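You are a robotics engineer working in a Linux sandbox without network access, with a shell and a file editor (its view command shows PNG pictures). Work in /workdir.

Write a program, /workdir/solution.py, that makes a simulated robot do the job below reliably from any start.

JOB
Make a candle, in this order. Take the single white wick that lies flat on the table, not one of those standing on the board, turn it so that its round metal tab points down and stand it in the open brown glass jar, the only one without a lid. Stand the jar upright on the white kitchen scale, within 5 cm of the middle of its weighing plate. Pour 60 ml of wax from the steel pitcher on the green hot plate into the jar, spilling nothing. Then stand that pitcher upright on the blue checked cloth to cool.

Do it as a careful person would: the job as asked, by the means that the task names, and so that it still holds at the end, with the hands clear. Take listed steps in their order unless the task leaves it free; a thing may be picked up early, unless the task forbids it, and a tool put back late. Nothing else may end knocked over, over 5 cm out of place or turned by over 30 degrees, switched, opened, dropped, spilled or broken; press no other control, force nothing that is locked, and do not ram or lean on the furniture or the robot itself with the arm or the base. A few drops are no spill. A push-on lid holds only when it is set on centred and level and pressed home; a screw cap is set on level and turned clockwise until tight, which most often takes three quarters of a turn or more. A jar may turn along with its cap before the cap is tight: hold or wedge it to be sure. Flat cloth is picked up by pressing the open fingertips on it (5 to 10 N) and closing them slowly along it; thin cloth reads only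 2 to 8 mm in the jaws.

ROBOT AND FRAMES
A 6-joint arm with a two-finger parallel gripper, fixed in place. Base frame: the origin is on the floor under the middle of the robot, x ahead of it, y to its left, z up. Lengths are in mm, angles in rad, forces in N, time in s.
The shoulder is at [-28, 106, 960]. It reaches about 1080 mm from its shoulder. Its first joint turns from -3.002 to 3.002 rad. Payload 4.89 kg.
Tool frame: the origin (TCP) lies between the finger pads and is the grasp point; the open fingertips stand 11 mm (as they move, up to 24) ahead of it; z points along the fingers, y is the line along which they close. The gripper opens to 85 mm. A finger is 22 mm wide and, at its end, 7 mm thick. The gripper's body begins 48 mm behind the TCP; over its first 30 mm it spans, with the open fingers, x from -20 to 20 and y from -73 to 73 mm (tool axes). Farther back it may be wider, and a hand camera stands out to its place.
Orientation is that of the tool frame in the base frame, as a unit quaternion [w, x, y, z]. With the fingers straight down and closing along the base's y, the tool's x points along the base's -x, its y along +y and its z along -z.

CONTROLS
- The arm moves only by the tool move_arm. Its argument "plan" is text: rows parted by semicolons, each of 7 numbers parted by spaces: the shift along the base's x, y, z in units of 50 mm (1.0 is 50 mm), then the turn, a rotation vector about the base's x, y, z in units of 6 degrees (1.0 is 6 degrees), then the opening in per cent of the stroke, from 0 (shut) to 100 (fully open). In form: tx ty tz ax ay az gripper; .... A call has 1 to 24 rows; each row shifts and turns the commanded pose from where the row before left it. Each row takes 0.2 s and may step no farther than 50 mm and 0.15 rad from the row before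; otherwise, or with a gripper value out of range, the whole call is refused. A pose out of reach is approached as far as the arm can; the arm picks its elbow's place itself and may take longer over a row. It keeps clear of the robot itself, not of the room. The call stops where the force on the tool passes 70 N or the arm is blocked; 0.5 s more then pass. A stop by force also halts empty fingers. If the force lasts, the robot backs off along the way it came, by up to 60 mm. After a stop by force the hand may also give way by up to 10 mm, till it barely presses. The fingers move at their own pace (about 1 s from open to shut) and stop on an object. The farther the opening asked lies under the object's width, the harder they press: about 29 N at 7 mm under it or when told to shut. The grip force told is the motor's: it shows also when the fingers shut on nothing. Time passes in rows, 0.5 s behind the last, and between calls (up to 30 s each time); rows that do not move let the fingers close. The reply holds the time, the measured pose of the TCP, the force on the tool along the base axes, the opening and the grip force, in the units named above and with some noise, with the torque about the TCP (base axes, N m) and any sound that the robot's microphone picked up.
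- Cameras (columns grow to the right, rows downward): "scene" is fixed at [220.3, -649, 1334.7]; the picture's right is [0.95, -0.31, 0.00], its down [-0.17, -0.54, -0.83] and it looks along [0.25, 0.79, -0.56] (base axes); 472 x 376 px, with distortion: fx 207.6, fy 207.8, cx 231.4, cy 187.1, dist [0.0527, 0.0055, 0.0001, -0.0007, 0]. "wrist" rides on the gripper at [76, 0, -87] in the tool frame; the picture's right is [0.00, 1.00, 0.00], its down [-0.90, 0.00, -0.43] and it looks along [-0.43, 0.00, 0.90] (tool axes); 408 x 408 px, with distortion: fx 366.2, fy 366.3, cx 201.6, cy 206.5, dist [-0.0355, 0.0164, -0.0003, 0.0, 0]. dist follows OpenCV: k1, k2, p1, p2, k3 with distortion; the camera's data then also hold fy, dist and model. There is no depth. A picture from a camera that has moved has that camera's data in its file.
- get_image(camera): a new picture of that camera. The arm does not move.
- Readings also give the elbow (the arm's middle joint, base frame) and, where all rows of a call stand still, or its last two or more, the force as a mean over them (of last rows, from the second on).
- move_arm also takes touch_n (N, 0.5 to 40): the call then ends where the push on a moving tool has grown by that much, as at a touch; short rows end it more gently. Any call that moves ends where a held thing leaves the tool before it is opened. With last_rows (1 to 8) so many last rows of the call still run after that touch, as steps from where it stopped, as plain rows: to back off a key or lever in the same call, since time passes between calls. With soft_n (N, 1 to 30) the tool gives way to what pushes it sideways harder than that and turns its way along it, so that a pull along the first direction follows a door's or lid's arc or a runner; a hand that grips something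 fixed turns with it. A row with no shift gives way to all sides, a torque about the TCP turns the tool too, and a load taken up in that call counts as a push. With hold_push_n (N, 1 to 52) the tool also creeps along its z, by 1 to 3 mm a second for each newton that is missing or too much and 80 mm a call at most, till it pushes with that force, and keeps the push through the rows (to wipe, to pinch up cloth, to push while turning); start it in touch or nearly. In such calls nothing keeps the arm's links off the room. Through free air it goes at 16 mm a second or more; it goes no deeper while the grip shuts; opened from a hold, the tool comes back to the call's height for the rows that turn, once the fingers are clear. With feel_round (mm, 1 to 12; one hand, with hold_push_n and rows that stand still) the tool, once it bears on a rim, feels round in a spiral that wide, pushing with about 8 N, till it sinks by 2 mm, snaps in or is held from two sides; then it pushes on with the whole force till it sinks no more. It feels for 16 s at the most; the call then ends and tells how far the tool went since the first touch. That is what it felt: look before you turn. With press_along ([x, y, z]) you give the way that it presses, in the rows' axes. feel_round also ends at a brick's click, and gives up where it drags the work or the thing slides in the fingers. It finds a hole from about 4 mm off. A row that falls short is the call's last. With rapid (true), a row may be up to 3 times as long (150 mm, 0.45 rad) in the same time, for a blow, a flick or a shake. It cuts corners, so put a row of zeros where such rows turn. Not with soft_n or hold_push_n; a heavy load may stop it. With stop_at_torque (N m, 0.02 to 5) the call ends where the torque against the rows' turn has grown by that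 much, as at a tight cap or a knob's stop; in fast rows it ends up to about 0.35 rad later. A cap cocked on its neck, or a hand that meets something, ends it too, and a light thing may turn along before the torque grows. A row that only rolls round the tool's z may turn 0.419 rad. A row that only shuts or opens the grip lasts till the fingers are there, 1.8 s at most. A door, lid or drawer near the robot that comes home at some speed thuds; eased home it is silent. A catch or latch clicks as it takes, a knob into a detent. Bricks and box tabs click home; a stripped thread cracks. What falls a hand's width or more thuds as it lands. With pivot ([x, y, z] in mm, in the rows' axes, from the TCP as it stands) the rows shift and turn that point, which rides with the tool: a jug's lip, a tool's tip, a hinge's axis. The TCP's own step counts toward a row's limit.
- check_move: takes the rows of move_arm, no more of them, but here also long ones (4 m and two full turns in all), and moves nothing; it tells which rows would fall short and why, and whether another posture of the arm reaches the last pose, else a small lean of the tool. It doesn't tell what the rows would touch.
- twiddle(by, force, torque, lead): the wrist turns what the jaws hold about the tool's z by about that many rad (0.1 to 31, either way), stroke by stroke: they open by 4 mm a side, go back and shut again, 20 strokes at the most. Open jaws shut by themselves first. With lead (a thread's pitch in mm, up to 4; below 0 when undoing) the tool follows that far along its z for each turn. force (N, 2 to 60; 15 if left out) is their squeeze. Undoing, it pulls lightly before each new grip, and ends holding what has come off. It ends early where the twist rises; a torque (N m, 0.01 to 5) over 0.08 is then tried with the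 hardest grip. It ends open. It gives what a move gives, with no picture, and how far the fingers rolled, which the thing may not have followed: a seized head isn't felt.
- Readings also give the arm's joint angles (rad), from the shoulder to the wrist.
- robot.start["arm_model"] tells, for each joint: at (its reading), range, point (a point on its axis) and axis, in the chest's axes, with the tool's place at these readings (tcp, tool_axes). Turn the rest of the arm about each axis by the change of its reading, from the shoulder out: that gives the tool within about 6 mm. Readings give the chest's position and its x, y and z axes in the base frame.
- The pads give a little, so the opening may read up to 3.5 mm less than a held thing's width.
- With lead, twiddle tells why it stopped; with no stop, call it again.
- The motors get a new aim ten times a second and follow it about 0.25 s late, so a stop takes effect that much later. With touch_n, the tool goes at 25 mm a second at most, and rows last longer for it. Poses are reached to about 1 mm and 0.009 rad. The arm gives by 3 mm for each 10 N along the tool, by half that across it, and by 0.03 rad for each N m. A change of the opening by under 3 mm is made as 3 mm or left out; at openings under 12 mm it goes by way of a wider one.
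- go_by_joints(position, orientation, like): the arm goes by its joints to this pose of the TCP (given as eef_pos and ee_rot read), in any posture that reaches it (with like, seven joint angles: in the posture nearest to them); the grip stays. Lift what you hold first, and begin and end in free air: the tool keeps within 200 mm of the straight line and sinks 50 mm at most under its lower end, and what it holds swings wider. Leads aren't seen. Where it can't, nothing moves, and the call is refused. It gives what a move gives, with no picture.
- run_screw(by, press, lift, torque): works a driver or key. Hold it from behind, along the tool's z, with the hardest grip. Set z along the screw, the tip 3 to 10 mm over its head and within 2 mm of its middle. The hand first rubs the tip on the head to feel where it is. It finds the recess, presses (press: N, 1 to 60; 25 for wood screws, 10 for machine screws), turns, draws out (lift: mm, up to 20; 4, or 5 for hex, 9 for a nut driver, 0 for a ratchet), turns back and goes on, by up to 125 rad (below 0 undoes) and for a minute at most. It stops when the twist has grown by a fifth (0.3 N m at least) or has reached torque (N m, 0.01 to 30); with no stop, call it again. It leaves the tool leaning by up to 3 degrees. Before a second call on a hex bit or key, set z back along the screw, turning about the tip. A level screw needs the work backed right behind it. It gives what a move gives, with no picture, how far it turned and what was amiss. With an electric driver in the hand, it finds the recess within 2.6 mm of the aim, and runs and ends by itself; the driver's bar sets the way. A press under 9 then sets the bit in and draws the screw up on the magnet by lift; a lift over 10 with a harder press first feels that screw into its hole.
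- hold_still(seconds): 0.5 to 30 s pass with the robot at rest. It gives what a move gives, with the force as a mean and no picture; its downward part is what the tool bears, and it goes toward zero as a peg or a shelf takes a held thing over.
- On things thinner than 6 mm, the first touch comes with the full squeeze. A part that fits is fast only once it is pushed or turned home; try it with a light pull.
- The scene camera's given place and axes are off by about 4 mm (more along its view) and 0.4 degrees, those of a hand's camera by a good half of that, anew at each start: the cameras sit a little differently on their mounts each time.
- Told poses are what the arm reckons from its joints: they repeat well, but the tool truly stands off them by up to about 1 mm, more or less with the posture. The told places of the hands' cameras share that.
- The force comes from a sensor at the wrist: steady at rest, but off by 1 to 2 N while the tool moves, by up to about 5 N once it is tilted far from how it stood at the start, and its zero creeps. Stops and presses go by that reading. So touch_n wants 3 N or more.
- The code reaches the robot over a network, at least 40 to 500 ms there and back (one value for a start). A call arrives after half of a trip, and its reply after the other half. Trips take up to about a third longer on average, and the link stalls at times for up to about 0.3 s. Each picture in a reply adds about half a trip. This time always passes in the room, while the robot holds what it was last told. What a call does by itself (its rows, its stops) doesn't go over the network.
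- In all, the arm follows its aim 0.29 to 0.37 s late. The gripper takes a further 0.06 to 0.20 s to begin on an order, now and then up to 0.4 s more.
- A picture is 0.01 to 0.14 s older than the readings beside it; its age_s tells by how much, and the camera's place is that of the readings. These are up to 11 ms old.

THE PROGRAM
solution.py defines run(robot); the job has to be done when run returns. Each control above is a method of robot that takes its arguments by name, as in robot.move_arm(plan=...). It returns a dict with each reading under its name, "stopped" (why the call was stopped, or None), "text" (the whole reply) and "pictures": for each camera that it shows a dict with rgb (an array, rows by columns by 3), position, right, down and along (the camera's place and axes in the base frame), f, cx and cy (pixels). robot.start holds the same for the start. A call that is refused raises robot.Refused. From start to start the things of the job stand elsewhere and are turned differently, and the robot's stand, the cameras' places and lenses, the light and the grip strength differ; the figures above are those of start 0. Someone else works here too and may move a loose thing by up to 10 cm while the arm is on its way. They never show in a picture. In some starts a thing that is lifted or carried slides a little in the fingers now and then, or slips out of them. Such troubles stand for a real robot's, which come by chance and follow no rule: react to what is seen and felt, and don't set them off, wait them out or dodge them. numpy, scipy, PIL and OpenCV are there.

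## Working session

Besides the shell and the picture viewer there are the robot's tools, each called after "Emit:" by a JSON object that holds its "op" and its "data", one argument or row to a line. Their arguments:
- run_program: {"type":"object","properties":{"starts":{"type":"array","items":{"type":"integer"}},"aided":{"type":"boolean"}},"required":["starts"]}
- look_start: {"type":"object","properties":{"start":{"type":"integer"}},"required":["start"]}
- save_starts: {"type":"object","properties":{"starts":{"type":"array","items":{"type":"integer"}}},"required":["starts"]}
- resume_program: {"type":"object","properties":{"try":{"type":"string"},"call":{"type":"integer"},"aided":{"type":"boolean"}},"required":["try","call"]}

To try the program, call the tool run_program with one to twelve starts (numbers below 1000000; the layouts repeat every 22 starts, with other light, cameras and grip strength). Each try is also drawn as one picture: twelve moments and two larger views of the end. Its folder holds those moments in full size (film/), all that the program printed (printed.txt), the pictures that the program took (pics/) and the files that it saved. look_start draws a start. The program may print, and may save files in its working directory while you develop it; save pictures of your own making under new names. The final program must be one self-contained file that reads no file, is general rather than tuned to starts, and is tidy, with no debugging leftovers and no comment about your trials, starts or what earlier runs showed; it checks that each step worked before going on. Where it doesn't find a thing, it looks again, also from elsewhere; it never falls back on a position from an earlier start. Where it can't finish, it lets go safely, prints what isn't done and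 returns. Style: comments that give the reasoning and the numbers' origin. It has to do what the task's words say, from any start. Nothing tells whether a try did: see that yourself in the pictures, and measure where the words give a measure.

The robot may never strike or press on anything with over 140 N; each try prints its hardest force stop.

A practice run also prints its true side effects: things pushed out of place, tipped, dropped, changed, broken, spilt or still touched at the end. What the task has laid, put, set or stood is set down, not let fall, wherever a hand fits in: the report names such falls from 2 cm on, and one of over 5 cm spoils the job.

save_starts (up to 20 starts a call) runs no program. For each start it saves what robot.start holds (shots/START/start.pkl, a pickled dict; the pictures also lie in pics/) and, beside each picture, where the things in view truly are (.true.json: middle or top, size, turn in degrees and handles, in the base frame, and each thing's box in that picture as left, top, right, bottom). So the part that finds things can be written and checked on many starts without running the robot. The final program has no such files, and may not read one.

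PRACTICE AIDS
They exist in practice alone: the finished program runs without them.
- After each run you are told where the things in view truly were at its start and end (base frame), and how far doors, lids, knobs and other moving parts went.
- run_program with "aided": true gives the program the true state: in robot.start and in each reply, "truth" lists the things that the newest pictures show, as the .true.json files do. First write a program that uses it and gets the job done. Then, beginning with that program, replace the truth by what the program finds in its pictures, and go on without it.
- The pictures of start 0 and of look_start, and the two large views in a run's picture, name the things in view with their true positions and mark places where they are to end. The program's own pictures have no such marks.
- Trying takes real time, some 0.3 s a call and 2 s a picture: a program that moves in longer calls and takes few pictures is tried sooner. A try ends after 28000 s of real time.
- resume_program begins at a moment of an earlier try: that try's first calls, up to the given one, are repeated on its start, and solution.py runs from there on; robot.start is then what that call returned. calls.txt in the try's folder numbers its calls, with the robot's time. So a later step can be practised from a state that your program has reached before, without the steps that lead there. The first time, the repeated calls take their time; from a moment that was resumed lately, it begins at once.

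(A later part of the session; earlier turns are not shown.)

```bash
cd /workdir; ls; ls dev; wc -l dev/p*.py; cat dev/build.sh; cat dev/p1_geom.py
```

```text
__pycache__
dev
pics
runs
shots
solution.py
start0
tab.py
tab2.py
base.py
build.sh
cam.py
collect.py
dbg.py
dbg_wrap.py
exp1.py
exp1d.py
exp2.py
exp3.py
h.py
hh.py
idx.py
kin.py
last.sh
ls.py
m1.py
m2.py
m3.py
mkglyph.py
mkglyph2.py
mont.py
moves.py
p1_geom.py
p2_view.py
p3_find.py
p4_pitcher.py
p5_scale.py
p6_misc.py
p7_look.py
p8_hold.py
p9_job.py
res.py
show.py
t0.py
t1.py
t10.py
t11.py
t12.py
t13.py
t14.py
t15.py
t16.py
t17.py
t18.py
t19.py
t2.py
t20.py
t21.py
t22.py
t23.py
t24.py
t25.py
t26.py
t27.py
t3.py
t4.py
t5.py
t6.py
t7.py
t8.py
t9.py
tags.py
turnplan.py
  242 dev/p1_geom.py
  144 dev/p2_view.py
  192 dev/p3_find.py
  103 dev/p4_pitcher.py
   86 dev/p5_scale.py
   31 dev/p6_misc.py
   92 dev/p7_look.py
  128 dev/p8_hold.py
  437 dev/p9_job.py
 1455 total
cd /workdir/dev; cat p1_geom.py p2_view.py p3_find.py p5_scale.py p6_misc.py p4_pitcher.py p7_look.py p8_hold.py p9_job.py "$@" > ../solution.py; python -m py_compile ../solution.py && wc -l ../solution.py
from collections import namedtuple
from itertools import cycle, product

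import cv2
import numpy as np
from scipy.optimize import least_squares
from scipy.spatial.transform import Rotation

UP = np.array([0.0, 0.0, 1.0])

# ---------------------------------------------------------------------------------------------
# Geometry.  Lengths are in mm; angles are in degrees, except for the arm's joints.
# ---------------------------------------------------------------------------------------------


class Trouble(Exception):
    """A step could not be done; the text says what is wrong."""


def unit(v):
    return v / (np.linalg.norm(v, axis=-1, keepdims=True) + 1e-12)


def wrap(angle):
    return (angle + 180.0) % 360.0 - 180.0


def way(heading):
    """Level unit vector that points along a heading."""
    return np.array([np.cos(np.radians(heading)), np.sin(np.radians(heading)), 0.0])


def heading_of(v):
    return float(np.degrees(np.arctan2(v[1], v[0])))


def level(p, z):
    """The point above or below p at height z."""
    return np.array([p[0], p[1], z], float)


def apart(a, b):
    """Distance on the table's plane."""
    return float(np.hypot(a[0] - b[0], a[1] - b[1]))


def spin(vector):
    return Rotation.from_rotvec(vector, degrees=True).as_matrix()


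def turn_between(rot_a, rot_b):
    return Rotation.from_matrix(rot_b @ rot_a.T).as_rotvec(degrees=True)


def attitude(heading, lean, camera_on_top=False):
    """Tool orientation whose fingers lean from straight down towards a heading.

    The jaws close level, across the heading.  The camera rides on the lower side of the
    leaning hand, or on the upper one.
    """
    down = np.diag([1.0, -1.0, -1.0] if camera_on_top else [-1.0, 1.0, -1.0])
    return spin([0, 0, heading]) @ spin([0, -lean, 0]) @ down


class Kinematics:
    """Closed-form model of the arm, elbow up, with the lengths that the robot tells."""

    def __init__(self, start):
        model = start["arm_model"]
        moving = [0, 1, 3, 4, 5, 6]                      # the third listed joint is fixed
        point, axis = np.array(model["point"])[moving], np.array(model["axis"])[moving]
        self.limits = np.array(model["range"])[moving]
        self.base = point[0] + start["chest position"]
        self.upper_arm = np.linalg.norm(np.cross(point[2] - point[1], axis[1]))
        self.forearm = np.linalg.norm(np.cross(point[3] - point[2], axis[1]))
        self.offset = (point[4] - point[0]) @ axis[1]
        self.wrist = (point[4] - point[5]) @ axis[4]
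        self.tool = (np.array(model["tcp"]) - point[4]) @ axis[5]

    def pose(self, q):
        out = way(np.degrees(q[0]))
        side = np.cross(UP, out)
        upper, fore, link = (np.sin(a) * out + np.cos(a) * UP
                             for a in (q[1], q[1] + q[2], q[1] + q[2] - q[3] + np.pi / 2))
        z = np.cross(side, link) * np.sin(q[4]) + side * np.cos(q[4])
        y = np.cross(link, z) * np.cos(q[5]) + link * np.sin(q[5])
        p = (self.base + self.upper_arm * upper + self.forearm * fore + self.offset * side
             + self.wrist * link + self.tool * z)
        return p, np.column_stack([np.cross(y, z), y, z])

    def joints(self, p, rot):
        """Joint angles for a pose, or None when it lies out of reach."""
        z, y = rot[:, 2], rot[:, 1]
        centre = p - self.tool * z - self.base
        radius = np.hypot(centre[0], centre[1])
        if radius <= self.offset:
            return None
        turret = np.arctan2(centre[1], centre[0]) - np.arcsin(self.offset / radius)
        out = way(np.degrees(turret))
        side = np.cross(UP, out)
        link = unit(np.cross(z, side))
        a, b = (centre - self.wrist * link) @ out, (centre - self.wrist * link)[2]
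        bend = ((a * a + b * b - self.upper_arm ** 2 - self.forearm ** 2)
                / (2 * self.upper_arm * self.forearm))
        if abs(bend) > 1:
            return None
        elbow = np.arccos(bend)
        shoulder = np.arctan2(a, b) - np.arctan2(self.forearm * np.sin(elbow),
                                                 self.upper_arm + self.forearm * bend)
        nod = shoulder + elbow + np.pi / 2 - np.arctan2(link @ out, link[2])
        middle = self.limits[3].mean()
        nod = (nod - middle + np.pi) % (2 * np.pi) - np.pi + middle
        return np.array([turret, shoulder, elbow, nod, np.arccos(np.clip(z @ side, -1, 1)),
                         np.arctan2(link @ y, np.cross(link, z) @ y)])

    def slack(self, poses):
        """Least room (rad) to a joint's end or a singular posture; negative if not doable."""
        least = np.inf
        for p, rot in poses:
            q = self.joints(p, rot)
            if q is None:
                return -1.0
            room = np.minimum(q - self.limits[:, 0], self.limits[:, 1] - q)
            # Near a stretched elbow or a straight wrist, small steps need large joint turns.
            least = min(least, room.min(), q[2] - 0.15, q[4] - 0.25, np.pi - 0.25 - q[4])
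            # An upper arm that leans back meets the robot's body, soonest when reaching left.
            least = min(least, q[1] + np.interp(q[0], [0.3, 0.6], [0.6, 0.35]))
        return least


# ---------------------------------------------------------------------------------------------
# The hand
# ---------------------------------------------------------------------------------------------

CAMERA_AT = np.array([76.0, 0.0, -87.0])      # wrist camera in the tool frame, as specified
CAMERA_LEAN = 25.5                            # it looks this much towards the fingers
STROKE = 85.0                                 # widest opening
TIP = 24.0                                    # how far nearly shut fingertips pass the TCP
PAD = 11.0                                    # half a finger's width
ROW_TIME = 0.2
MAX_ROWS = 24


class Hand:
    """Moves the tool along poses, and keeps the latest readings."""

    def __init__(self, robot):
        self.robot = robot
        self.model = Kinematics(robot.start)
        self.reading = robot.start
        self.opening = min(self.width, STROKE)
        self.p, self.rot = self.measured()                # the commanded pose
        self.zoom = 1.0                                   # the camera's true over told focal length

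    @property
    def width(self):
        return self.reading["width"]

    def measured(self):
        w, x, y, z = self.reading["ee_rot"]
        return np.array(self.reading["eef_pos"], float), Rotation.from_quat([x, y, z, w]).as_matrix()

    def _send(self, rows, **options):
        percent = min(100.0, 100.0 * self.opening / STROKE)
        plan = "; ".join(" ".join(f"{v:.5f}" for v in (*(shift / 50), *(turn / 6), percent))
                         for shift, turn in rows)
        self.reading = self.robot.move_arm(plan=plan, **options)

    def _lagging(self):
        """The arm gives by a few mm under load; more than that means a row fell short."""
        p, rot = self.measured()
        return np.linalg.norm(p - self.p) > 9 or np.linalg.norm(turn_between(rot, self.rot)) > 4

    def follow(self, poses, speed=200.0, turn_speed=40.0, touch=None):
        """Go through poses (mm/s, degrees/s).  With touch (N), tell if something was met."""
        rows, ends = [], []
        p, rot = self.p, self.rot
        for next_p, next_rot in poses:
            shift, turn = next_p - p, turn_between(rot, next_rot)
            count = max(1, int(np.ceil(max(np.linalg.norm(shift) / speed,
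                                           np.linalg.norm(turn) / turn_speed) / ROW_TIME - 1e-6)))
            rows += [(shift / count, turn / count)] * count
            ends += [(p + shift * k / count, spin(turn * k / count) @ rot)
                     for k in range(1, count + 1)]
            p, rot = next_p, next_rot
        for first in range(0, len(rows), MAX_ROWS):
            batch = rows[first:first + MAX_ROWS]
            self._send(batch, **({"touch_n": touch} if touch else {}))
            self.p, self.rot = ends[first + len(batch) - 1]
            stopped = self.reading["stopped"]
            if not stopped and self._lagging():
                self.wait(0.8)
            if stopped or self._lagging():
                self.p, self.rot = self.measured()
                if touch and stopped and "force" in stopped:
                    return True
                raise Trouble(f"the arm stopped short: {stopped or 'out of reach'}")
        return False

    def move(self, p, rot=None, **options):
        return self.follow([(np.asarray(p, float), self.rot if rot is None else rot)], **options)

    def shift(self, by, **options):
        return self.move(self.p + by, **options)

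    def lower(self, by, touch):
        """Sink by up to so much, at a creep since stops come late; tell if something was met."""
        return self.shift(-by * UP, speed=10, touch=touch)

    def back_off(self, by):
        self.shift(-by * self.rot[:, 2], speed=75)

    def swing(self, p, rot):
        """Free move with evenly turning joints, which can't run a joint into its end."""
        q_from, q_to = self.model.joints(self.p, self.rot), self.model.joints(p, rot)
        if q_from is None or q_to is None:
            raise Trouble("a pose lies out of reach")
        path = [self.model.pose(q) for q in np.linspace(q_from, q_to, 13)]
        pace = max(max(np.linalg.norm(b[0] - a[0]) / 42, np.linalg.norm(turn_between(a[1], b[1])) / 7.5)
                   for a, b in zip(path, path[1:]))       # just under a row's 50 mm and 0.15 rad
        floor = min(self.p[2], p[2])
        path = [self.model.pose(q) for q in np.linspace(q_from, q_to, int(12 * pace) + 2)[1:]]
        self.follow([(level(at, max(at[2], floor)), r) for at, r in path], speed=240, turn_speed=42)

    def travel(self, p, rot, clearance):
        """Rise to a clear height, swing across and come down on a pose."""
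        if self.p[2] < clearance - 1:
            self.move(level(self.p, clearance))
        self.swing(level(p, max(p[2], clearance)), rot)
        if p[2] < clearance:
            self.move(p)

    def set_opening(self, opening):
        self.opening = opening
        self._send([(np.zeros(3), np.zeros(3))] * 2)

    def wait(self, seconds):
        self.reading = self.robot.hold_still(seconds=seconds)

    def view(self):
        picture = self.robot.get_image(camera="wrist")["pictures"]["wrist"]
        return View(picture, self.measured(), self.width, self.zoom)
```

```bash
cd /workdir; cat dev/p9_job.py
```

```text
# ---------------------------------------------------------------------------------------------
# The job
# ---------------------------------------------------------------------------------------------

WAX_ML, WAX_DENSITY = 60.0, 0.88              # molten soy wax weighs 0.88 g/ml
GRAMS_PER_DEGREE = 12.0   # most that further tilt pours: about the surface's area times its lever

WICK_LEAN = 42.0          # the hand's lean when it takes the wick, with the camera on top
WICK_SLANT = 52.0         # the cord's slant in the hand: 90 - 42, and 4 as its tab props it up
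WICK_OPENING = 24.0

JAR_LEAN, JAR_GRIP_HEIGHT = 45.0, 55.0        # on the body, with the palm clear of the wick
JAR_BEYOND_MIDDLE = 20.0  # on the plate, away from the display, so the pitcher won't hide that


def wick_grip(at, heading, lean):
    """Pose with the pads' lowest corner on the table at a place."""
    rot = attitude(heading, lean, True)
    return level(at, TABLE) - rot @ [-PAD if lean else 0, 0, TIP], rot


def rim_pinch(base, heading, side):
    """Pose with the pitcher's wall between the jaws, 17 mm down, at its left or right side."""
    rot = attitude(heading, 45)
    corner = base + way(heading + 90 * side) * (PITCHER_RADIUS - 1) + (PITCHER_HEIGHT - 17) * UP
    return corner - rot @ [PAD, 0, TIP], rot


def lip_over(jar, heading, tilt):
    """Where the lip belongs: inside the mouth, short of the wick, its wall clear of the rim."""
    height = np.interp(tilt, [20, 30, 35, 48], [37, 25, 21, 14])
    return jar - 16 * way(heading) + (JAR_HEIGHT + height) * UP


class Job:
    def __init__(self, robot):
        self.hand = Hand(robot)
        self.model = self.hand.model
        self.eyes = Lookout(self.hand)
        self.put_back = None              # how to set down what the hand holds
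        self.pitcher = None
        self.wick_taken = False
        self.grams = self.empty_grams = None

    def room(self, pose, rise=0.0):
        p, rot = pose
        return self.model.slack([(p, rot), (p + rise * UP, rot)])

    def locate(self, name):
        self.hand.opening = STROKE                        # open fingers hide the least
        return self.eyes.locate(name)

    def grip(self, name, least, most):
        self.hand.set_opening(0)
        if not least < self.hand.width < most:
            raise Trouble(f"the jaws missed the {name}")

    def let_go(self):
        """Set down what is held, and take the hand up and away."""
        put_back, self.put_back = self.put_back, None
        if put_back and self.hand.width > 1:
            try:
                put_back()
            except Trouble:
                if not self.hand.shift((TABLE + 20 - self.hand.p[2]) * UP, speed=25, touch=5):
                    raise
        self.pitcher = None
        if self.hand.opening < self.hand.width + 5:
            self.hand.set_opening(min(STROKE, self.hand.width + 22))
        if self.hand.p[2] < HIGH:
            self.hand.back_off(20)
            self.hand.move(level(self.hand.p, HIGH), speed=120)

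    # ----- The wick -----

    def stand_wick(self):
        jar, view = self.locate("jar")
        # A lens can be a few per cent off its told focal length; the jar's known size shows it.
        self.hand.zoom *= fit_jar(view, jar.at)[1]
        self.eyes.survey(THINGS)
        if self.wick_taken and wick_lean(view, jar.at) is not None:
            return
        self.place_wick(self.take_wick())
        jar, view = self.locate("jar")
        if wick_lean(view, jar.at) is None:
            raise Trouble("the wick is not in the jar")

    def take_wick(self):
        """Pinch its free end with a leaning hand, which can then swing the tab downwards."""
        hand = self.hand

        def end_grip(middle, heading):
            return wick_grip(middle - (WICK_FREE - WICK_LENGTH / 2) * way(heading), heading, WICK_LEAN)

        wick, _ = self.locate("wick")
        if self.room(end_grip(wick.at, wick.heading), 200) < 0.06:
            turns = [turn for turn in range(-180, 181, 10)
                     if self.room(end_grip(wick.at, wick.heading + turn), 200) > 0.15]
            if not turns:
                raise Trouble("the wick lies out of reach")
            self.turn_wick(wick, min(turns, key=abs))
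            wick, _ = self.locate("wick")
        p, rot = end_grip(wick.at, wick.heading)
        hand.opening = WICK_OPENING
        hand.travel(p + 35 * UP, rot, TABLE + 200)
        again = find_wick(hand.view(), wick.at)
        if again is None or apart(again.at, wick.at) > 12:
            raise Trouble("the wick is no longer where it was")
        p, rot = end_grip(again.at, again.heading)
        self.pinch_on_table(p, rot)
        first = find_held_wick(hand.view(), WICK_SLANT)

        def put_back():
            hand.travel(p + 8 * UP, rot, HIGH)
            hand.lower(12, touch=4)

        self.put_back, self.wick_taken = put_back, True
        hand.shift(60 * UP, speed=100)
        return WICK_SLANT if first is None else first[0]

    def pinch_on_table(self, p, rot):
        """The cord is 2.3 mm thick, so the fingertips feel for the table before they close."""
        self.hand.move(p + 8 * UP, rot, speed=60)
        if not self.hand.lower(16, touch=4):
            raise Trouble("the fingers did not meet the table")
        self.grip("wick", 1.2, 4.5)

    def turn_wick(self, wick, turn):
        """Turn it flat on the table by its middle, to where the wrist can lean along it."""
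        hand = self.hand
        heading = max((wick.heading, wick.heading + 180), key=lambda heading: min(
            self.room(wick_grip(wick.at, heading + t * turn, 0), 200) for t in np.linspace(0, 1, 9)))
        p, rot = wick_grip(wick.at, heading, 0)
        hand.opening = WICK_OPENING
        hand.travel(p + 60 * UP, rot, TABLE + 200)
        again = find_wick(hand.view(), wick.at)
        if again is None or apart(again.at, wick.at) > 12:
            raise Trouble("the wick is no longer where it was")
        self.pinch_on_table(p, rot)
        hand.shift(5 * UP, speed=25)
        hand.follow([(hand.p, attitude(heading + t * turn, 0, True)) for t in (0.5, 1)])
        hand.shift(-5 * UP, speed=15)
        hand.set_opening(WICK_OPENING)
        hand.shift(60 * UP)

    def jar_heading(self, jar):
        """The side from which the hand, camera below, best reaches the jar and the air over it."""
        def ease(heading):
            rot = attitude(heading, JAR_LEAN)
            grip = jar + JAR_GRIP_HEIGHT * UP
            return min(0.6, self.room((grip, rot), 200), self.room((grip - 100 * rot[:, 2], rot)))

        bearing = heading_of(jar - self.model.base)
        return max(bearing + np.arange(-90, 91, 10), key=lambda h: ease(h) - 0.002 * abs(h - bearing))

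    def place_wick(self, first_slant):
        hand = self.hand
        for _ in range(3):
            jar = self.eyes.resting("jar")
            heading = self.jar_heading(jar)
            hand.travel(jar - 40 * way(heading) + 250 * UP, attitude(heading, 15), TABLE + 240)
            found = find_jar(hand.view(), jar)
            if found is None:
                self.eyes.locate("jar")
                continue
            self.eyes.known["jar"] = found
            if apart(found.at, jar) < 20:
                break
        else:
            raise Trouble("the jar was not where it had been seen")
        jar = found.at

        def hang(height, slant, sighted):
            """Pose with the cord plumb and the tab, as the camera sees it, over the jar's middle."""
            rot = attitude(heading, slant)
            tab = WICK_GRIP + [0, sighted[1], 0] + spin([0, sighted[0], 0]) @ (WICK_FREE * UP)
            cord = WICK_GRIP + spin([0, slant, 0]) @ (WICK_FREE * UP)
            return level(jar - rot @ tab, jar[2] + height - (rot @ cord)[2]), rot

        above = JAR_HEIGHT + 25
        hand.move(*hang(above, WICK_SLANT, (first_slant, 0)))
        sighted = find_held_wick(hand.view(), first_slant)
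        if sighted is None:
            sighted = first_slant, 0
        slant = WICK_SLANT + sighted[0] - first_slant
        hand.move(*hang(above, slant, sighted))
        # The glass floor is about 5 mm thick; the last 25 mm above it are felt for.
        if hand.move(*hang(30, slant, sighted), speed=25, touch=3):
            raise Trouble("the wick caught on the jar")
        if not hand.lower(45, touch=3):
            raise Trouble("the wick did not meet the jar's floor")
        hand.set_opening(WICK_OPENING)
        self.put_back = None
        hand.back_off(90)

    # ----- The jar -----

    def jar_to_scale(self):
        scale, _ = self.locate("scale")
        goal = scale.at + JAR_BEYOND_MIDDLE * way(scale.heading)
        jar, _ = self.locate("jar")
        if apart(jar.at, goal) > 10:
            self.move_jar(jar.at, goal)
        self.check_jar()

    def move_jar(self, jar, goal):
        hand = self.hand
        rot = attitude(self.jar_heading(jar), JAR_LEAN)
        grip = jar + JAR_GRIP_HEIGHT * UP
        hand.travel(grip - 100 * rot[:, 2], rot, TABLE + 220)
        again = find_jar(hand.view(), jar)
        if again is None or apart(again.at, jar) > 16:
            raise Trouble("the jar is no longer where it was")
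        # From here the camera tells well how far the jar stands to the side, but not how far off.
        hand.move(grip + rot[:, 1] * ((again.at - jar) @ rot[:, 1]), speed=70)
        self.grip("jar", 62, 74)
        # Low over the scale's edge, so that little can happen if the jar should slip.
        height = PAN + 22 + JAR_GRIP_HEIGHT

        def carry(to, rot):
            hand.move(level(hand.p, height), speed=30)
            start, turn = hand.p, turn_between(hand.rot, rot)
            hand.follow([(start + t * (level(to, height) - start), spin((t - 1) * turn) @ rot)
                         for t in (1 - np.cos(np.linspace(0, np.pi, MAX_ROWS + 1)[1:])) / 2])
            if not hand.lower(height - to[2] - JAR_GRIP_HEIGHT + 8, touch=4):
                raise Trouble("the jar met nothing to stand on")

        self.put_back = lambda: carry(jar, rot)
        carry(goal, attitude(self.jar_heading(goal), JAR_LEAN))
        hand.set_opening(STROKE)
        self.put_back = None
        self.eyes.known["jar"] = Sighting(goal, 0.0, 1.0)
        hand.back_off(100)

    def check_jar(self):
        """See that the jar stands near the plate's middle, wick in it; give the weight shown."""
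        scale, view = self.locate("scale")
        grams = read_scale(view, scale)
        jar, view = self.locate("jar")
        if apart(jar.at, scale.at) > 42 or not grams:
            raise Trouble("the jar does not stand near the middle of the scale")
        if self.empty_grams is None and wick_lean(view, jar.at) is None:
            raise Trouble("the wick is not in the jar")
        self.grams = grams

    # ----- The pitcher -----

    def take_pitcher(self):
        hand = self.hand
        for _ in range(5):
            pitcher, _ = self.locate("pitcher")
            p, rot = handle_grip(pitcher.at, pitcher.heading)
            bearing = heading_of(pitcher.at - self.model.base)
            # Further left, the wrist would sweep the table beside the hot plate; from the
            # right, it would run into its roll's end on the way to the scale.
            if 0 < wrap(pitcher.heading - bearing) < 62 and min(
                    self.room((p - 70 * rot[:, 2], rot), 90), self.room((p, rot), 90)) > SAFE_SLACK:
                break
            self.turn_pitcher(pitcher, bearing + 38)
        else:
            raise Trouble("the pitcher's handle could not be turned to the hand")
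        hand.opening = HANDLE_OPENING
        hand.travel(p - 70 * rot[:, 2], rot, HIGH)
        again = find_pitcher(hand.view(), pitcher.at, 30, 0.35)
        if (again is None or apart(again.at, pitcher.at) > 12
                or abs(wrap(again.heading - pitcher.heading)) > 12):
            raise Trouble("the pitcher is no longer where it was")
        base = (pitcher.at + again.at) / 2
        # 3 mm too far covers the camera's error: the fingertips are sure to reach the wall.
        hand.move(*handle_grip(base, again.heading, 3.0), speed=50)
        self.grip("pitcher's handle", 10, 16)
        self.pitcher = held = HeldPitcher(hand)

        def put_back():
            lip, heading, _ = held.state(LIP)
            held.glide(LIP, lip + 25 * UP, heading, CARRY_TILT)
            held.carry(base + TOE[0] * way(again.heading), again.heading)
            held.set_down(base, again.heading)

        self.put_back = put_back
        held.lift()

    def turn_pitcher(self, pitcher, wanted):
        """Pinch the rim, lift the pitcher a little, and turn its spout towards a heading."""
        hand = self.hand
        goal = pitcher.at
        if pitcher.at[2] == PLATE:
            plate = self.eyes.known["hot plate"].at
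            goal = plate - 15 * way(heading_of(plate - self.model.base))
        plans = []
        for side in (1, -1):
            starts, ends = ([h for h in range(-60, 61, 5)
                             if self.room(rim_pinch(at, h, side), 50) > SAFE_SLACK]
                            for at in (pitcher.at, goal))
            # The pinch has to stay clear of the spout and of the handle.
            plans += [(abs(wrap(wanted - pitcher.heading - end + start))
                       + 0.02 * (abs(start) + abs(end)), side, start, end)
                      for start, end in product(starts, ends)
                      if 50 < abs(wrap(start + 90 * side - pitcher.heading)) < 135]
        if not plans:
            raise Trouble("the pitcher's rim lies out of reach")
        _, side, start, end = min(plans)
        p, rot = rim_pinch(pitcher.at, start, side)
        hand.opening = 32
        hand.travel(p + 40 * UP, rot, HIGH)
        if hand.move(p, speed=25, touch=4):
            raise Trouble("the fingers met the pitcher's rim")
        self.grip("pitcher's rim", 3, 9)
        self.put_back = lambda: hand.lower(12, touch=5)
        hand.shift(5 * UP, speed=15)
        hand.follow([rim_pinch(pitcher.at + t * (goal - pitcher.at) + 5 * UP,
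                               start + t * (end - start), side)
                     for t in np.linspace(0, 1, abs(end - start) // 4 + 6)[1:]])
        hand.lower(9, touch=5)
        hand.set_opening(32)
        self.put_back = None
        self.eyes.known["pitcher"] = pitcher._replace(at=goal)
        hand.shift(40 * UP, speed=60)

    # ----- The wax -----

    def pour_heading(self, view, jar, scale):
        """The side to pour from that keeps the display best in sight beside the pitcher."""
        p, tool = view.tool
        clear = cv2.distanceTransform(view.free.astype(np.uint8), cv2.DIST_L2, 3)
        display = grid(scale.at - DISPLAY_TO_PAN * way(scale.heading), scale.heading, 9, 26, 3)

        def margin(heading):
            poses = [self.pitcher.tool_pose(LIP, lip_over(jar, heading, tilt), heading, tilt)
                     for tilt in (CARRY_TILT, 48, 58, 68)]
            if self.model.slack(poses) < SAFE_SLACK:
                return -1
            # The camera rides with the hand, so the present picture can stand in for later ones.
            return min(view.sample(clear, p + (display - at) @ rot @ tool.T).min()
                       for at, rot in poses[1:])

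        heading = max(scale.heading + np.arange(45, 115, 2.0), key=margin)
        if margin(heading) <= 0:
            raise Trouble("the display could not be seen while pouring")
        return heading

    def pour(self):
        if self.grams is None:
            self.jar_to_scale()
        grams, self.grams = self.grams, None
        if self.empty_grams is None:
            self.empty_grams = grams
        goal = self.empty_grams + WAX_ML * WAX_DENSITY
        jar, scale = self.eyes.known["jar"].at, self.eyes.known["scale"]
        self.take_pitcher()
        pitcher = self.pitcher
        heading = self.pour_heading(pitcher.watch(), jar, scale)
        # The pitcher hides what is ahead of it, so it first stops beside the jar to look.
        view = pitcher.carry(jar - 75 * way(heading) + 110 * way(heading + 90), heading)
        again = find_jar(view, jar)
        if again is None or apart(again.at, jar) > 14:
            raise Trouble("the jar is no longer where it was")
        pitcher.glide(LIP, lip_over(jar, heading, CARRY_TILT) - 20 * way(heading) + 50 * UP,
                      heading, CARRY_TILT)

        def tip(tilt):
            pitcher.glide(LIP, lip_over(jar, heading, tilt), heading, tilt)

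        def weigh(pause):
            for _ in range(3):
                self.hand.wait(pause)
                shown = read_scale(pitcher.watch(), scale)
                if shown is not None and grams - 3 <= shown <= grams + 60:
                    return shown
            raise Trouble("the scale could not be read")

        tilt, dry = 36.0, grams
        tip(tilt)
        while grams < goal - 2:
            # Wax keeps running for some seconds after each step, so the steps close in on the
            # goal from below and the scale is left to settle in between.
            tilt += np.clip((goal - grams) / GRAMS_PER_DEGREE, 0.15, 3.0 if grams < dry + 2 else 2.0)
            if tilt > 80:
                raise Trouble("no more wax comes")
            tip(tilt)
            before, grams = grams, weigh(1.5)
            while grams > before + 1 and grams < goal - 2:
                before, grams = grams, weigh(1.5)
        tip(46)
        poured = weigh(2.5) - self.empty_grams                # the last drops fall into the jar
        print(f"Poured {poured} g of wax, which is {poured / WAX_DENSITY:.0f} ml.")
        tip(34)
        pitcher.glide(LIP, lip_over(jar, heading, CARRY_TILT) - 20 * way(heading) + 30 * UP,
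                      heading, CARRY_TILT)

    def pitcher_to_cloth(self):
        if self.pitcher is None:
            cloth, _ = self.locate("cloth")
            if apart(self.locate("pitcher")[0].at, cloth.at) < 80:
                return
            self.take_pitcher()
        pitcher, cloth = self.pitcher, self.eyes.known["cloth"].at
        heading = pitcher.best_heading(cloth)
        view = pitcher.carry(cloth - 130 * way(heading) + 60 * way(heading + 90), heading)
        again = find_cloth(view, cloth)
        if again is None:
            raise Trouble("the cloth is no longer where it was")
        if apart(again.at, cloth) > 25:
            cloth = again.at
        pitcher.glide(TOE, cloth + TOE[0] * way(heading) + 80 * UP, heading, CARRY_TILT)
        pitcher.set_down(cloth + UP, heading)
        self.put_back = None
        self.eyes.known["pitcher"] = Sighting(cloth + UP, heading, 1.0)
        self.let_go()
        cloth, view = self.locate("cloth")
        standing = find_pitcher(view, cloth.at + UP)
        if standing is None or apart(standing.at, cloth.at) > 80:
            raise Trouble("the pitcher does not stand on the cloth")


def run(robot):
    job = Job(robot)
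    steps = [("stand the wick in the jar", job.stand_wick),
             ("stand the jar on the scale", job.jar_to_scale),
             ("pour 60 ml of wax", job.pour),
             ("stand the pitcher on the cloth", job.pitcher_to_cloth)]
    troubles = 0
    while steps and troubles < 3:
        try:
            steps[0][1]()
            steps, troubles = steps[1:], 0
        except (Trouble, robot.Refused) as trouble:
            print(f"Trouble ({steps[0][0]}): {trouble}")
            troubles += 1
            try:
                job.let_go()
            except (Trouble, robot.Refused) as trouble:
                print(f"The hand could not get clear: {trouble}")
                break
    print("Not done: " + "; ".join(name for name, _ in steps) if steps else "The candle is made.")
```

```bash
cd /workdir; cat dev/p8_hold.py dev/p7_look.py
```

```text
# ---------------------------------------------------------------------------------------------
# The pitcher in the hand
# ---------------------------------------------------------------------------------------------

# The jaws take the handle's top bar from behind, with the camera on top so that it looks over
# the rim.  Friction alone hardly bears the pitcher's moment, so the fingertips rest on its wall.
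HANDLE_LEAN, HANDLE_GRIP_HEIGHT, HANDLE_OPENING = 70.0, 91.5, 40.0
CARRY_TILT = 25.0         # tipped so, it hangs nearer under the grip, and is far from running over
PITCHER_BODY = np.vstack([ring(46, 0), ring(46, PITCHER_HEIGHT + 1), LIP + [3, 0, 1]])


def handle_grip(base, heading, overshoot=0.0):
    rot = attitude(heading, HANDLE_LEAN, True)
    behind = PITCHER_RADIUS + (rot @ [PAD, 0, TIP]) @ way(heading) - overshoot
    return base - behind * way(heading) + HANDLE_GRIP_HEIGHT * UP, rot


class HeldPitcher:
    """Moves the pitcher by points of its own, and watches how it sits in the jaws."""

    def __init__(self, hand):
        self.hand = hand
        # Plate, jaws and wall fix the grip better than the camera can tell it.  The camera is
        # therefore only asked for changes since this moment.
        p, tool = handle_grip(np.zeros(3), 0.0)
        self.offset, self.twist = -tool.T @ p, tool.T
        self.seen = self._sight(hand.view(), self.offset, self.twist)
        if self.seen is None or np.linalg.norm(self.seen[0] - self.offset) > 15:
            raise Trouble("the pitcher does not sit right in the jaws")

    @staticmethod
    def _sight(view, offset, twist):
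        p, tool = view.tool
        base, rot, score = find_held_pitcher(view, p + tool @ offset, tool @ twist)
        return (tool.T @ (base - p), tool.T @ rot) if score > 0.5 else None

    def watch(self):
        """Take a picture, follow any slip, and give the picture with the pitcher left out."""
        if self.hand.width < 8:
            raise Trouble("the pitcher has left the jaws")
        view = self.hand.view()
        seen = self._sight(view, *self.seen)
        if seen is not None:
            turn = seen[1] @ self.seen[1].T
            lip_before, lip = (offset + twist @ LIP for offset, twist in (self.seen, seen))
            # Less than this is within the scatter of the fit.
            if np.linalg.norm(lip - lip_before) > 6:
                self.offset = seen[0] + turn @ (self.offset - self.seen[0])
                self.twist, self.seen = turn @ self.twist, seen
        p, tool = view.tool
        view.hide(p + (self.seen[0] + PITCHER_BODY @ self.seen[1].T) @ tool.T)
        return view

    def state(self, point):
        """Where a point of the pitcher is now, then the spout's heading and the tilt."""
        rot = self.hand.rot @ self.twist
        heading = heading_of(np.cross(rot[:, 1], UP))
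        return (self.hand.p + self.hand.rot @ self.offset + rot @ point, heading,
                np.degrees(np.arctan2(rot[:, 2] @ way(heading), rot[2, 2])))

    def tool_pose(self, point, at, heading, tilt):
        rot = tipped(heading, tilt)
        tool = rot @ self.twist.T
        return at - rot @ point - tool @ self.offset, tool

    def glide(self, point, at, heading, tilt):
        """Bring a point to a place, starting and ending softly so that the wax doesn't slosh."""
        start, old_heading, old_tilt = self.state(point)
        turn, tip = wrap(heading - old_heading), tilt - old_tilt
        rows = int(np.clip(max(np.linalg.norm(at - start) / 12, abs(turn) / 2, abs(tip) / 1.5),
                           4, MAX_ROWS))
        path = [self.tool_pose(point, start + t * (at - start), old_heading + t * turn,
                               old_tilt + t * tip)
                for t in (1 - np.cos(np.linspace(0, np.pi, rows + 1)[1:])) / 2]
        if self.hand.model.slack(path) < 0:
            raise Trouble("the pitcher's way lies out of reach")
        self.hand.follow(path, speed=240)

    def lift(self):
        """Tip it on its toe while the plate still bears it, then lift it clear."""
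        toe, heading, _ = self.state(TOE)
        self.glide(TOE, toe + 3 * UP, heading, CARRY_TILT)
        self.glide(TOE, toe + 30 * UP, heading, CARRY_TILT)
        self.watch()

    def carry(self, toe, heading):
        """Carry it with its toe above the other things (the spare pitcher is 115 mm tall)."""
        start, old_heading, _ = self.state(TOE)
        height = TABLE + PITCHER_HEIGHT + 25
        self.glide(TOE, level(start, height), old_heading, CARRY_TILT)
        self.glide(TOE, level((start + toe) / 2, height),
                   old_heading + wrap(heading - old_heading) / 2, CARRY_TILT)
        self.watch()
        self.glide(TOE, level(toe, height), heading, CARRY_TILT)
        return self.watch()

    def best_heading(self, base):
        """The heading in which the arm most easily stands the pitcher on a place."""
        def ease(heading):
            toe = base + TOE[0] * way(heading)
            return min(0.4, self.hand.model.slack(
                [self.tool_pose(TOE, toe + z * UP, heading, tilt)
                 for z, tilt in ((0, 0), (0, CARRY_TILT), (140, CARRY_TILT), (120, 0))]))

        bearing = heading_of(base - self.hand.model.base)
        return max(bearing + np.arange(0, 70, 5), key=ease)

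    def set_down(self, base, heading):
        """Feel for the surface with the toe, roll the pitcher upright, and let go."""
        toe = base + TOE[0] * way(heading)
        self.glide(TOE, toe + 30 * UP, heading, 18)
        self.watch()
        self.glide(TOE, toe + 10 * UP, heading, 18)
        if not self.hand.lower(22, touch=3):
            raise Trouble("the pitcher met nothing to stand on")
        self.watch()
        toe, heading, tilt = self.state(TOE)
        path = []
        for a in np.linspace(tilt, 0, 12)[1:]:
            p, tool = self.tool_pose(TOE, toe, heading, a)
            # After a sag the hand would have to lean till the forearm met the table; instead
            # it keeps its lean, and the surface turns the pitcher back in the jaws.
            lean = min(np.degrees(np.arccos(-tool[2, 2])), HANDLE_LEAN + 3)
            path.append((p, attitude(heading, lean, True)))
        self.hand.follow(path)
        self.hand.set_opening(HANDLE_OPENING)


# ---------------------------------------------------------------------------------------------
# Looking around
# ---------------------------------------------------------------------------------------------

HIGH = 1000.0             # at this height of the TCP the hand clears the pitcher on the hot plate
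SAFE_SLACK = 0.1          # room (rad) that a planned pose has to leave to every joint

# For a close look at each thing: its finder, the height to aim at, the distance, and the
# camera's tilt.  The jar is seen a little from the side, so that a wick in it shows as a line.
THINGS = {"wick": (find_wick, 0, 260, 0),
          "jar": (find_jar, JAR_HEIGHT, 260, 18),
          "scale": (find_scale, 0, 350, 10),
          "hot plate": (find_hot_plate, 0, 370, 15),
          "pitcher": (find_pitcher, PITCHER_HEIGHT, 255, 15),
          "cloth": (find_cloth, 0, 520, 10)}

# Distance and bearing from the shoulder, and camera height over the table.  One picture shows
# about half a metre, so the first five cover the table in reach; the rest lie in between.
SURVEY = [(530, -3, 470), (600, 22, 500), (820, 25, 540), (1040, -2, 560), (840, -26, 560),
          (600, -35, 500), (780, 0, 500), (450, 10, 380), (560, 42, 450), (850, 40, 500),
          (1020, 12, 520), (1000, -16, 520)]


class Lookout:
    """Takes the camera to places, and remembers where each thing was last seen."""

    def __init__(self, hand):
        self.hand = hand
        self.known = {}
        self.spots = cycle(SURVEY)

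    def look(self, target, distance, tilt):
        """A picture of a place, from the handiest pose; the camera tilts more if it has to."""
        model = self.hand.model
        now = model.joints(self.hand.p, self.hand.rot)
        bearing, options = heading_of(target - model.base), []
        for more, turn, on_top in product((0, 8, 16, 24), range(-60, 61, 15), (False, True)):
            heading, lean = bearing + turn, tilt + more
            rot = attitude(heading, lean + (CAMERA_LEAN if on_top else -CAMERA_LEAN), on_top)
            p = target - distance * attitude(heading, lean)[:, 2] - rot @ CAMERA_AT
            if model.slack([(p, rot), (level(p, max(p[2], HIGH)), rot)]) > 1.5 * SAFE_SLACK:
                effort = 0 if now is None else np.abs(model.joints(p, rot) - now).max()
                options.append((more + abs(turn) / 8 + 4 * effort, p, rot))
        if not options:
            raise Trouble("a place to look from lies out of reach")
        _, p, rot = min(options, key=lambda option: option[0])
        self.hand.travel(p, rot, min(HIGH, p[2]) if apart(p, self.hand.p) < 150 else HIGH)
        return self.hand.view()

    def survey(self, names):
        """Look the table over till these things are sighted, each time from further spots."""
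        for _ in SURVEY:
            if all(name in self.known for name in names):
                return
            radius, bearing, height = next(self.spots)
            view = self.look(level(self.hand.model.base + radius * way(bearing), TABLE), height, 0)
            for name, (find, *_) in THINGS.items():
                if name not in self.known and (found := find(view)):
                    self.known[name] = found
        missing = [name for name in names if name not in self.known]
        if missing:
            raise Trouble("not found: " + ", ".join(missing))

    def resting(self, name):
        """The last place of a thing, at the height of what it stands on."""
        at = self.known[name].at
        if name == "jar" and "scale" in self.known:
            return level(at, PAN if apart(at, self.known["scale"].at) < 90 else TABLE)
        return at

    def locate(self, name):
        """A thing's place from a fresh close look, and that picture.

        If it isn't where it was, the camera draws back; after that the table is surveyed anew.
        """
        find, height, distance, tilt = THINGS[name]
        wide = False
        for _ in range(7):
            self.survey([name])
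            near = self.resting(name)
            view = self.look(near + height * UP, distance + 150 * wide, tilt)
            found = find(view, near)
            if found:
                self.known[name] = found
                if not wide and apart(found.at, near) < 45:       # else look again, well centred
                    return found, view
            elif wide:
                del self.known[name]
            wide = not found and not wide
        raise Trouble(f"the {name} could not be made out")
```

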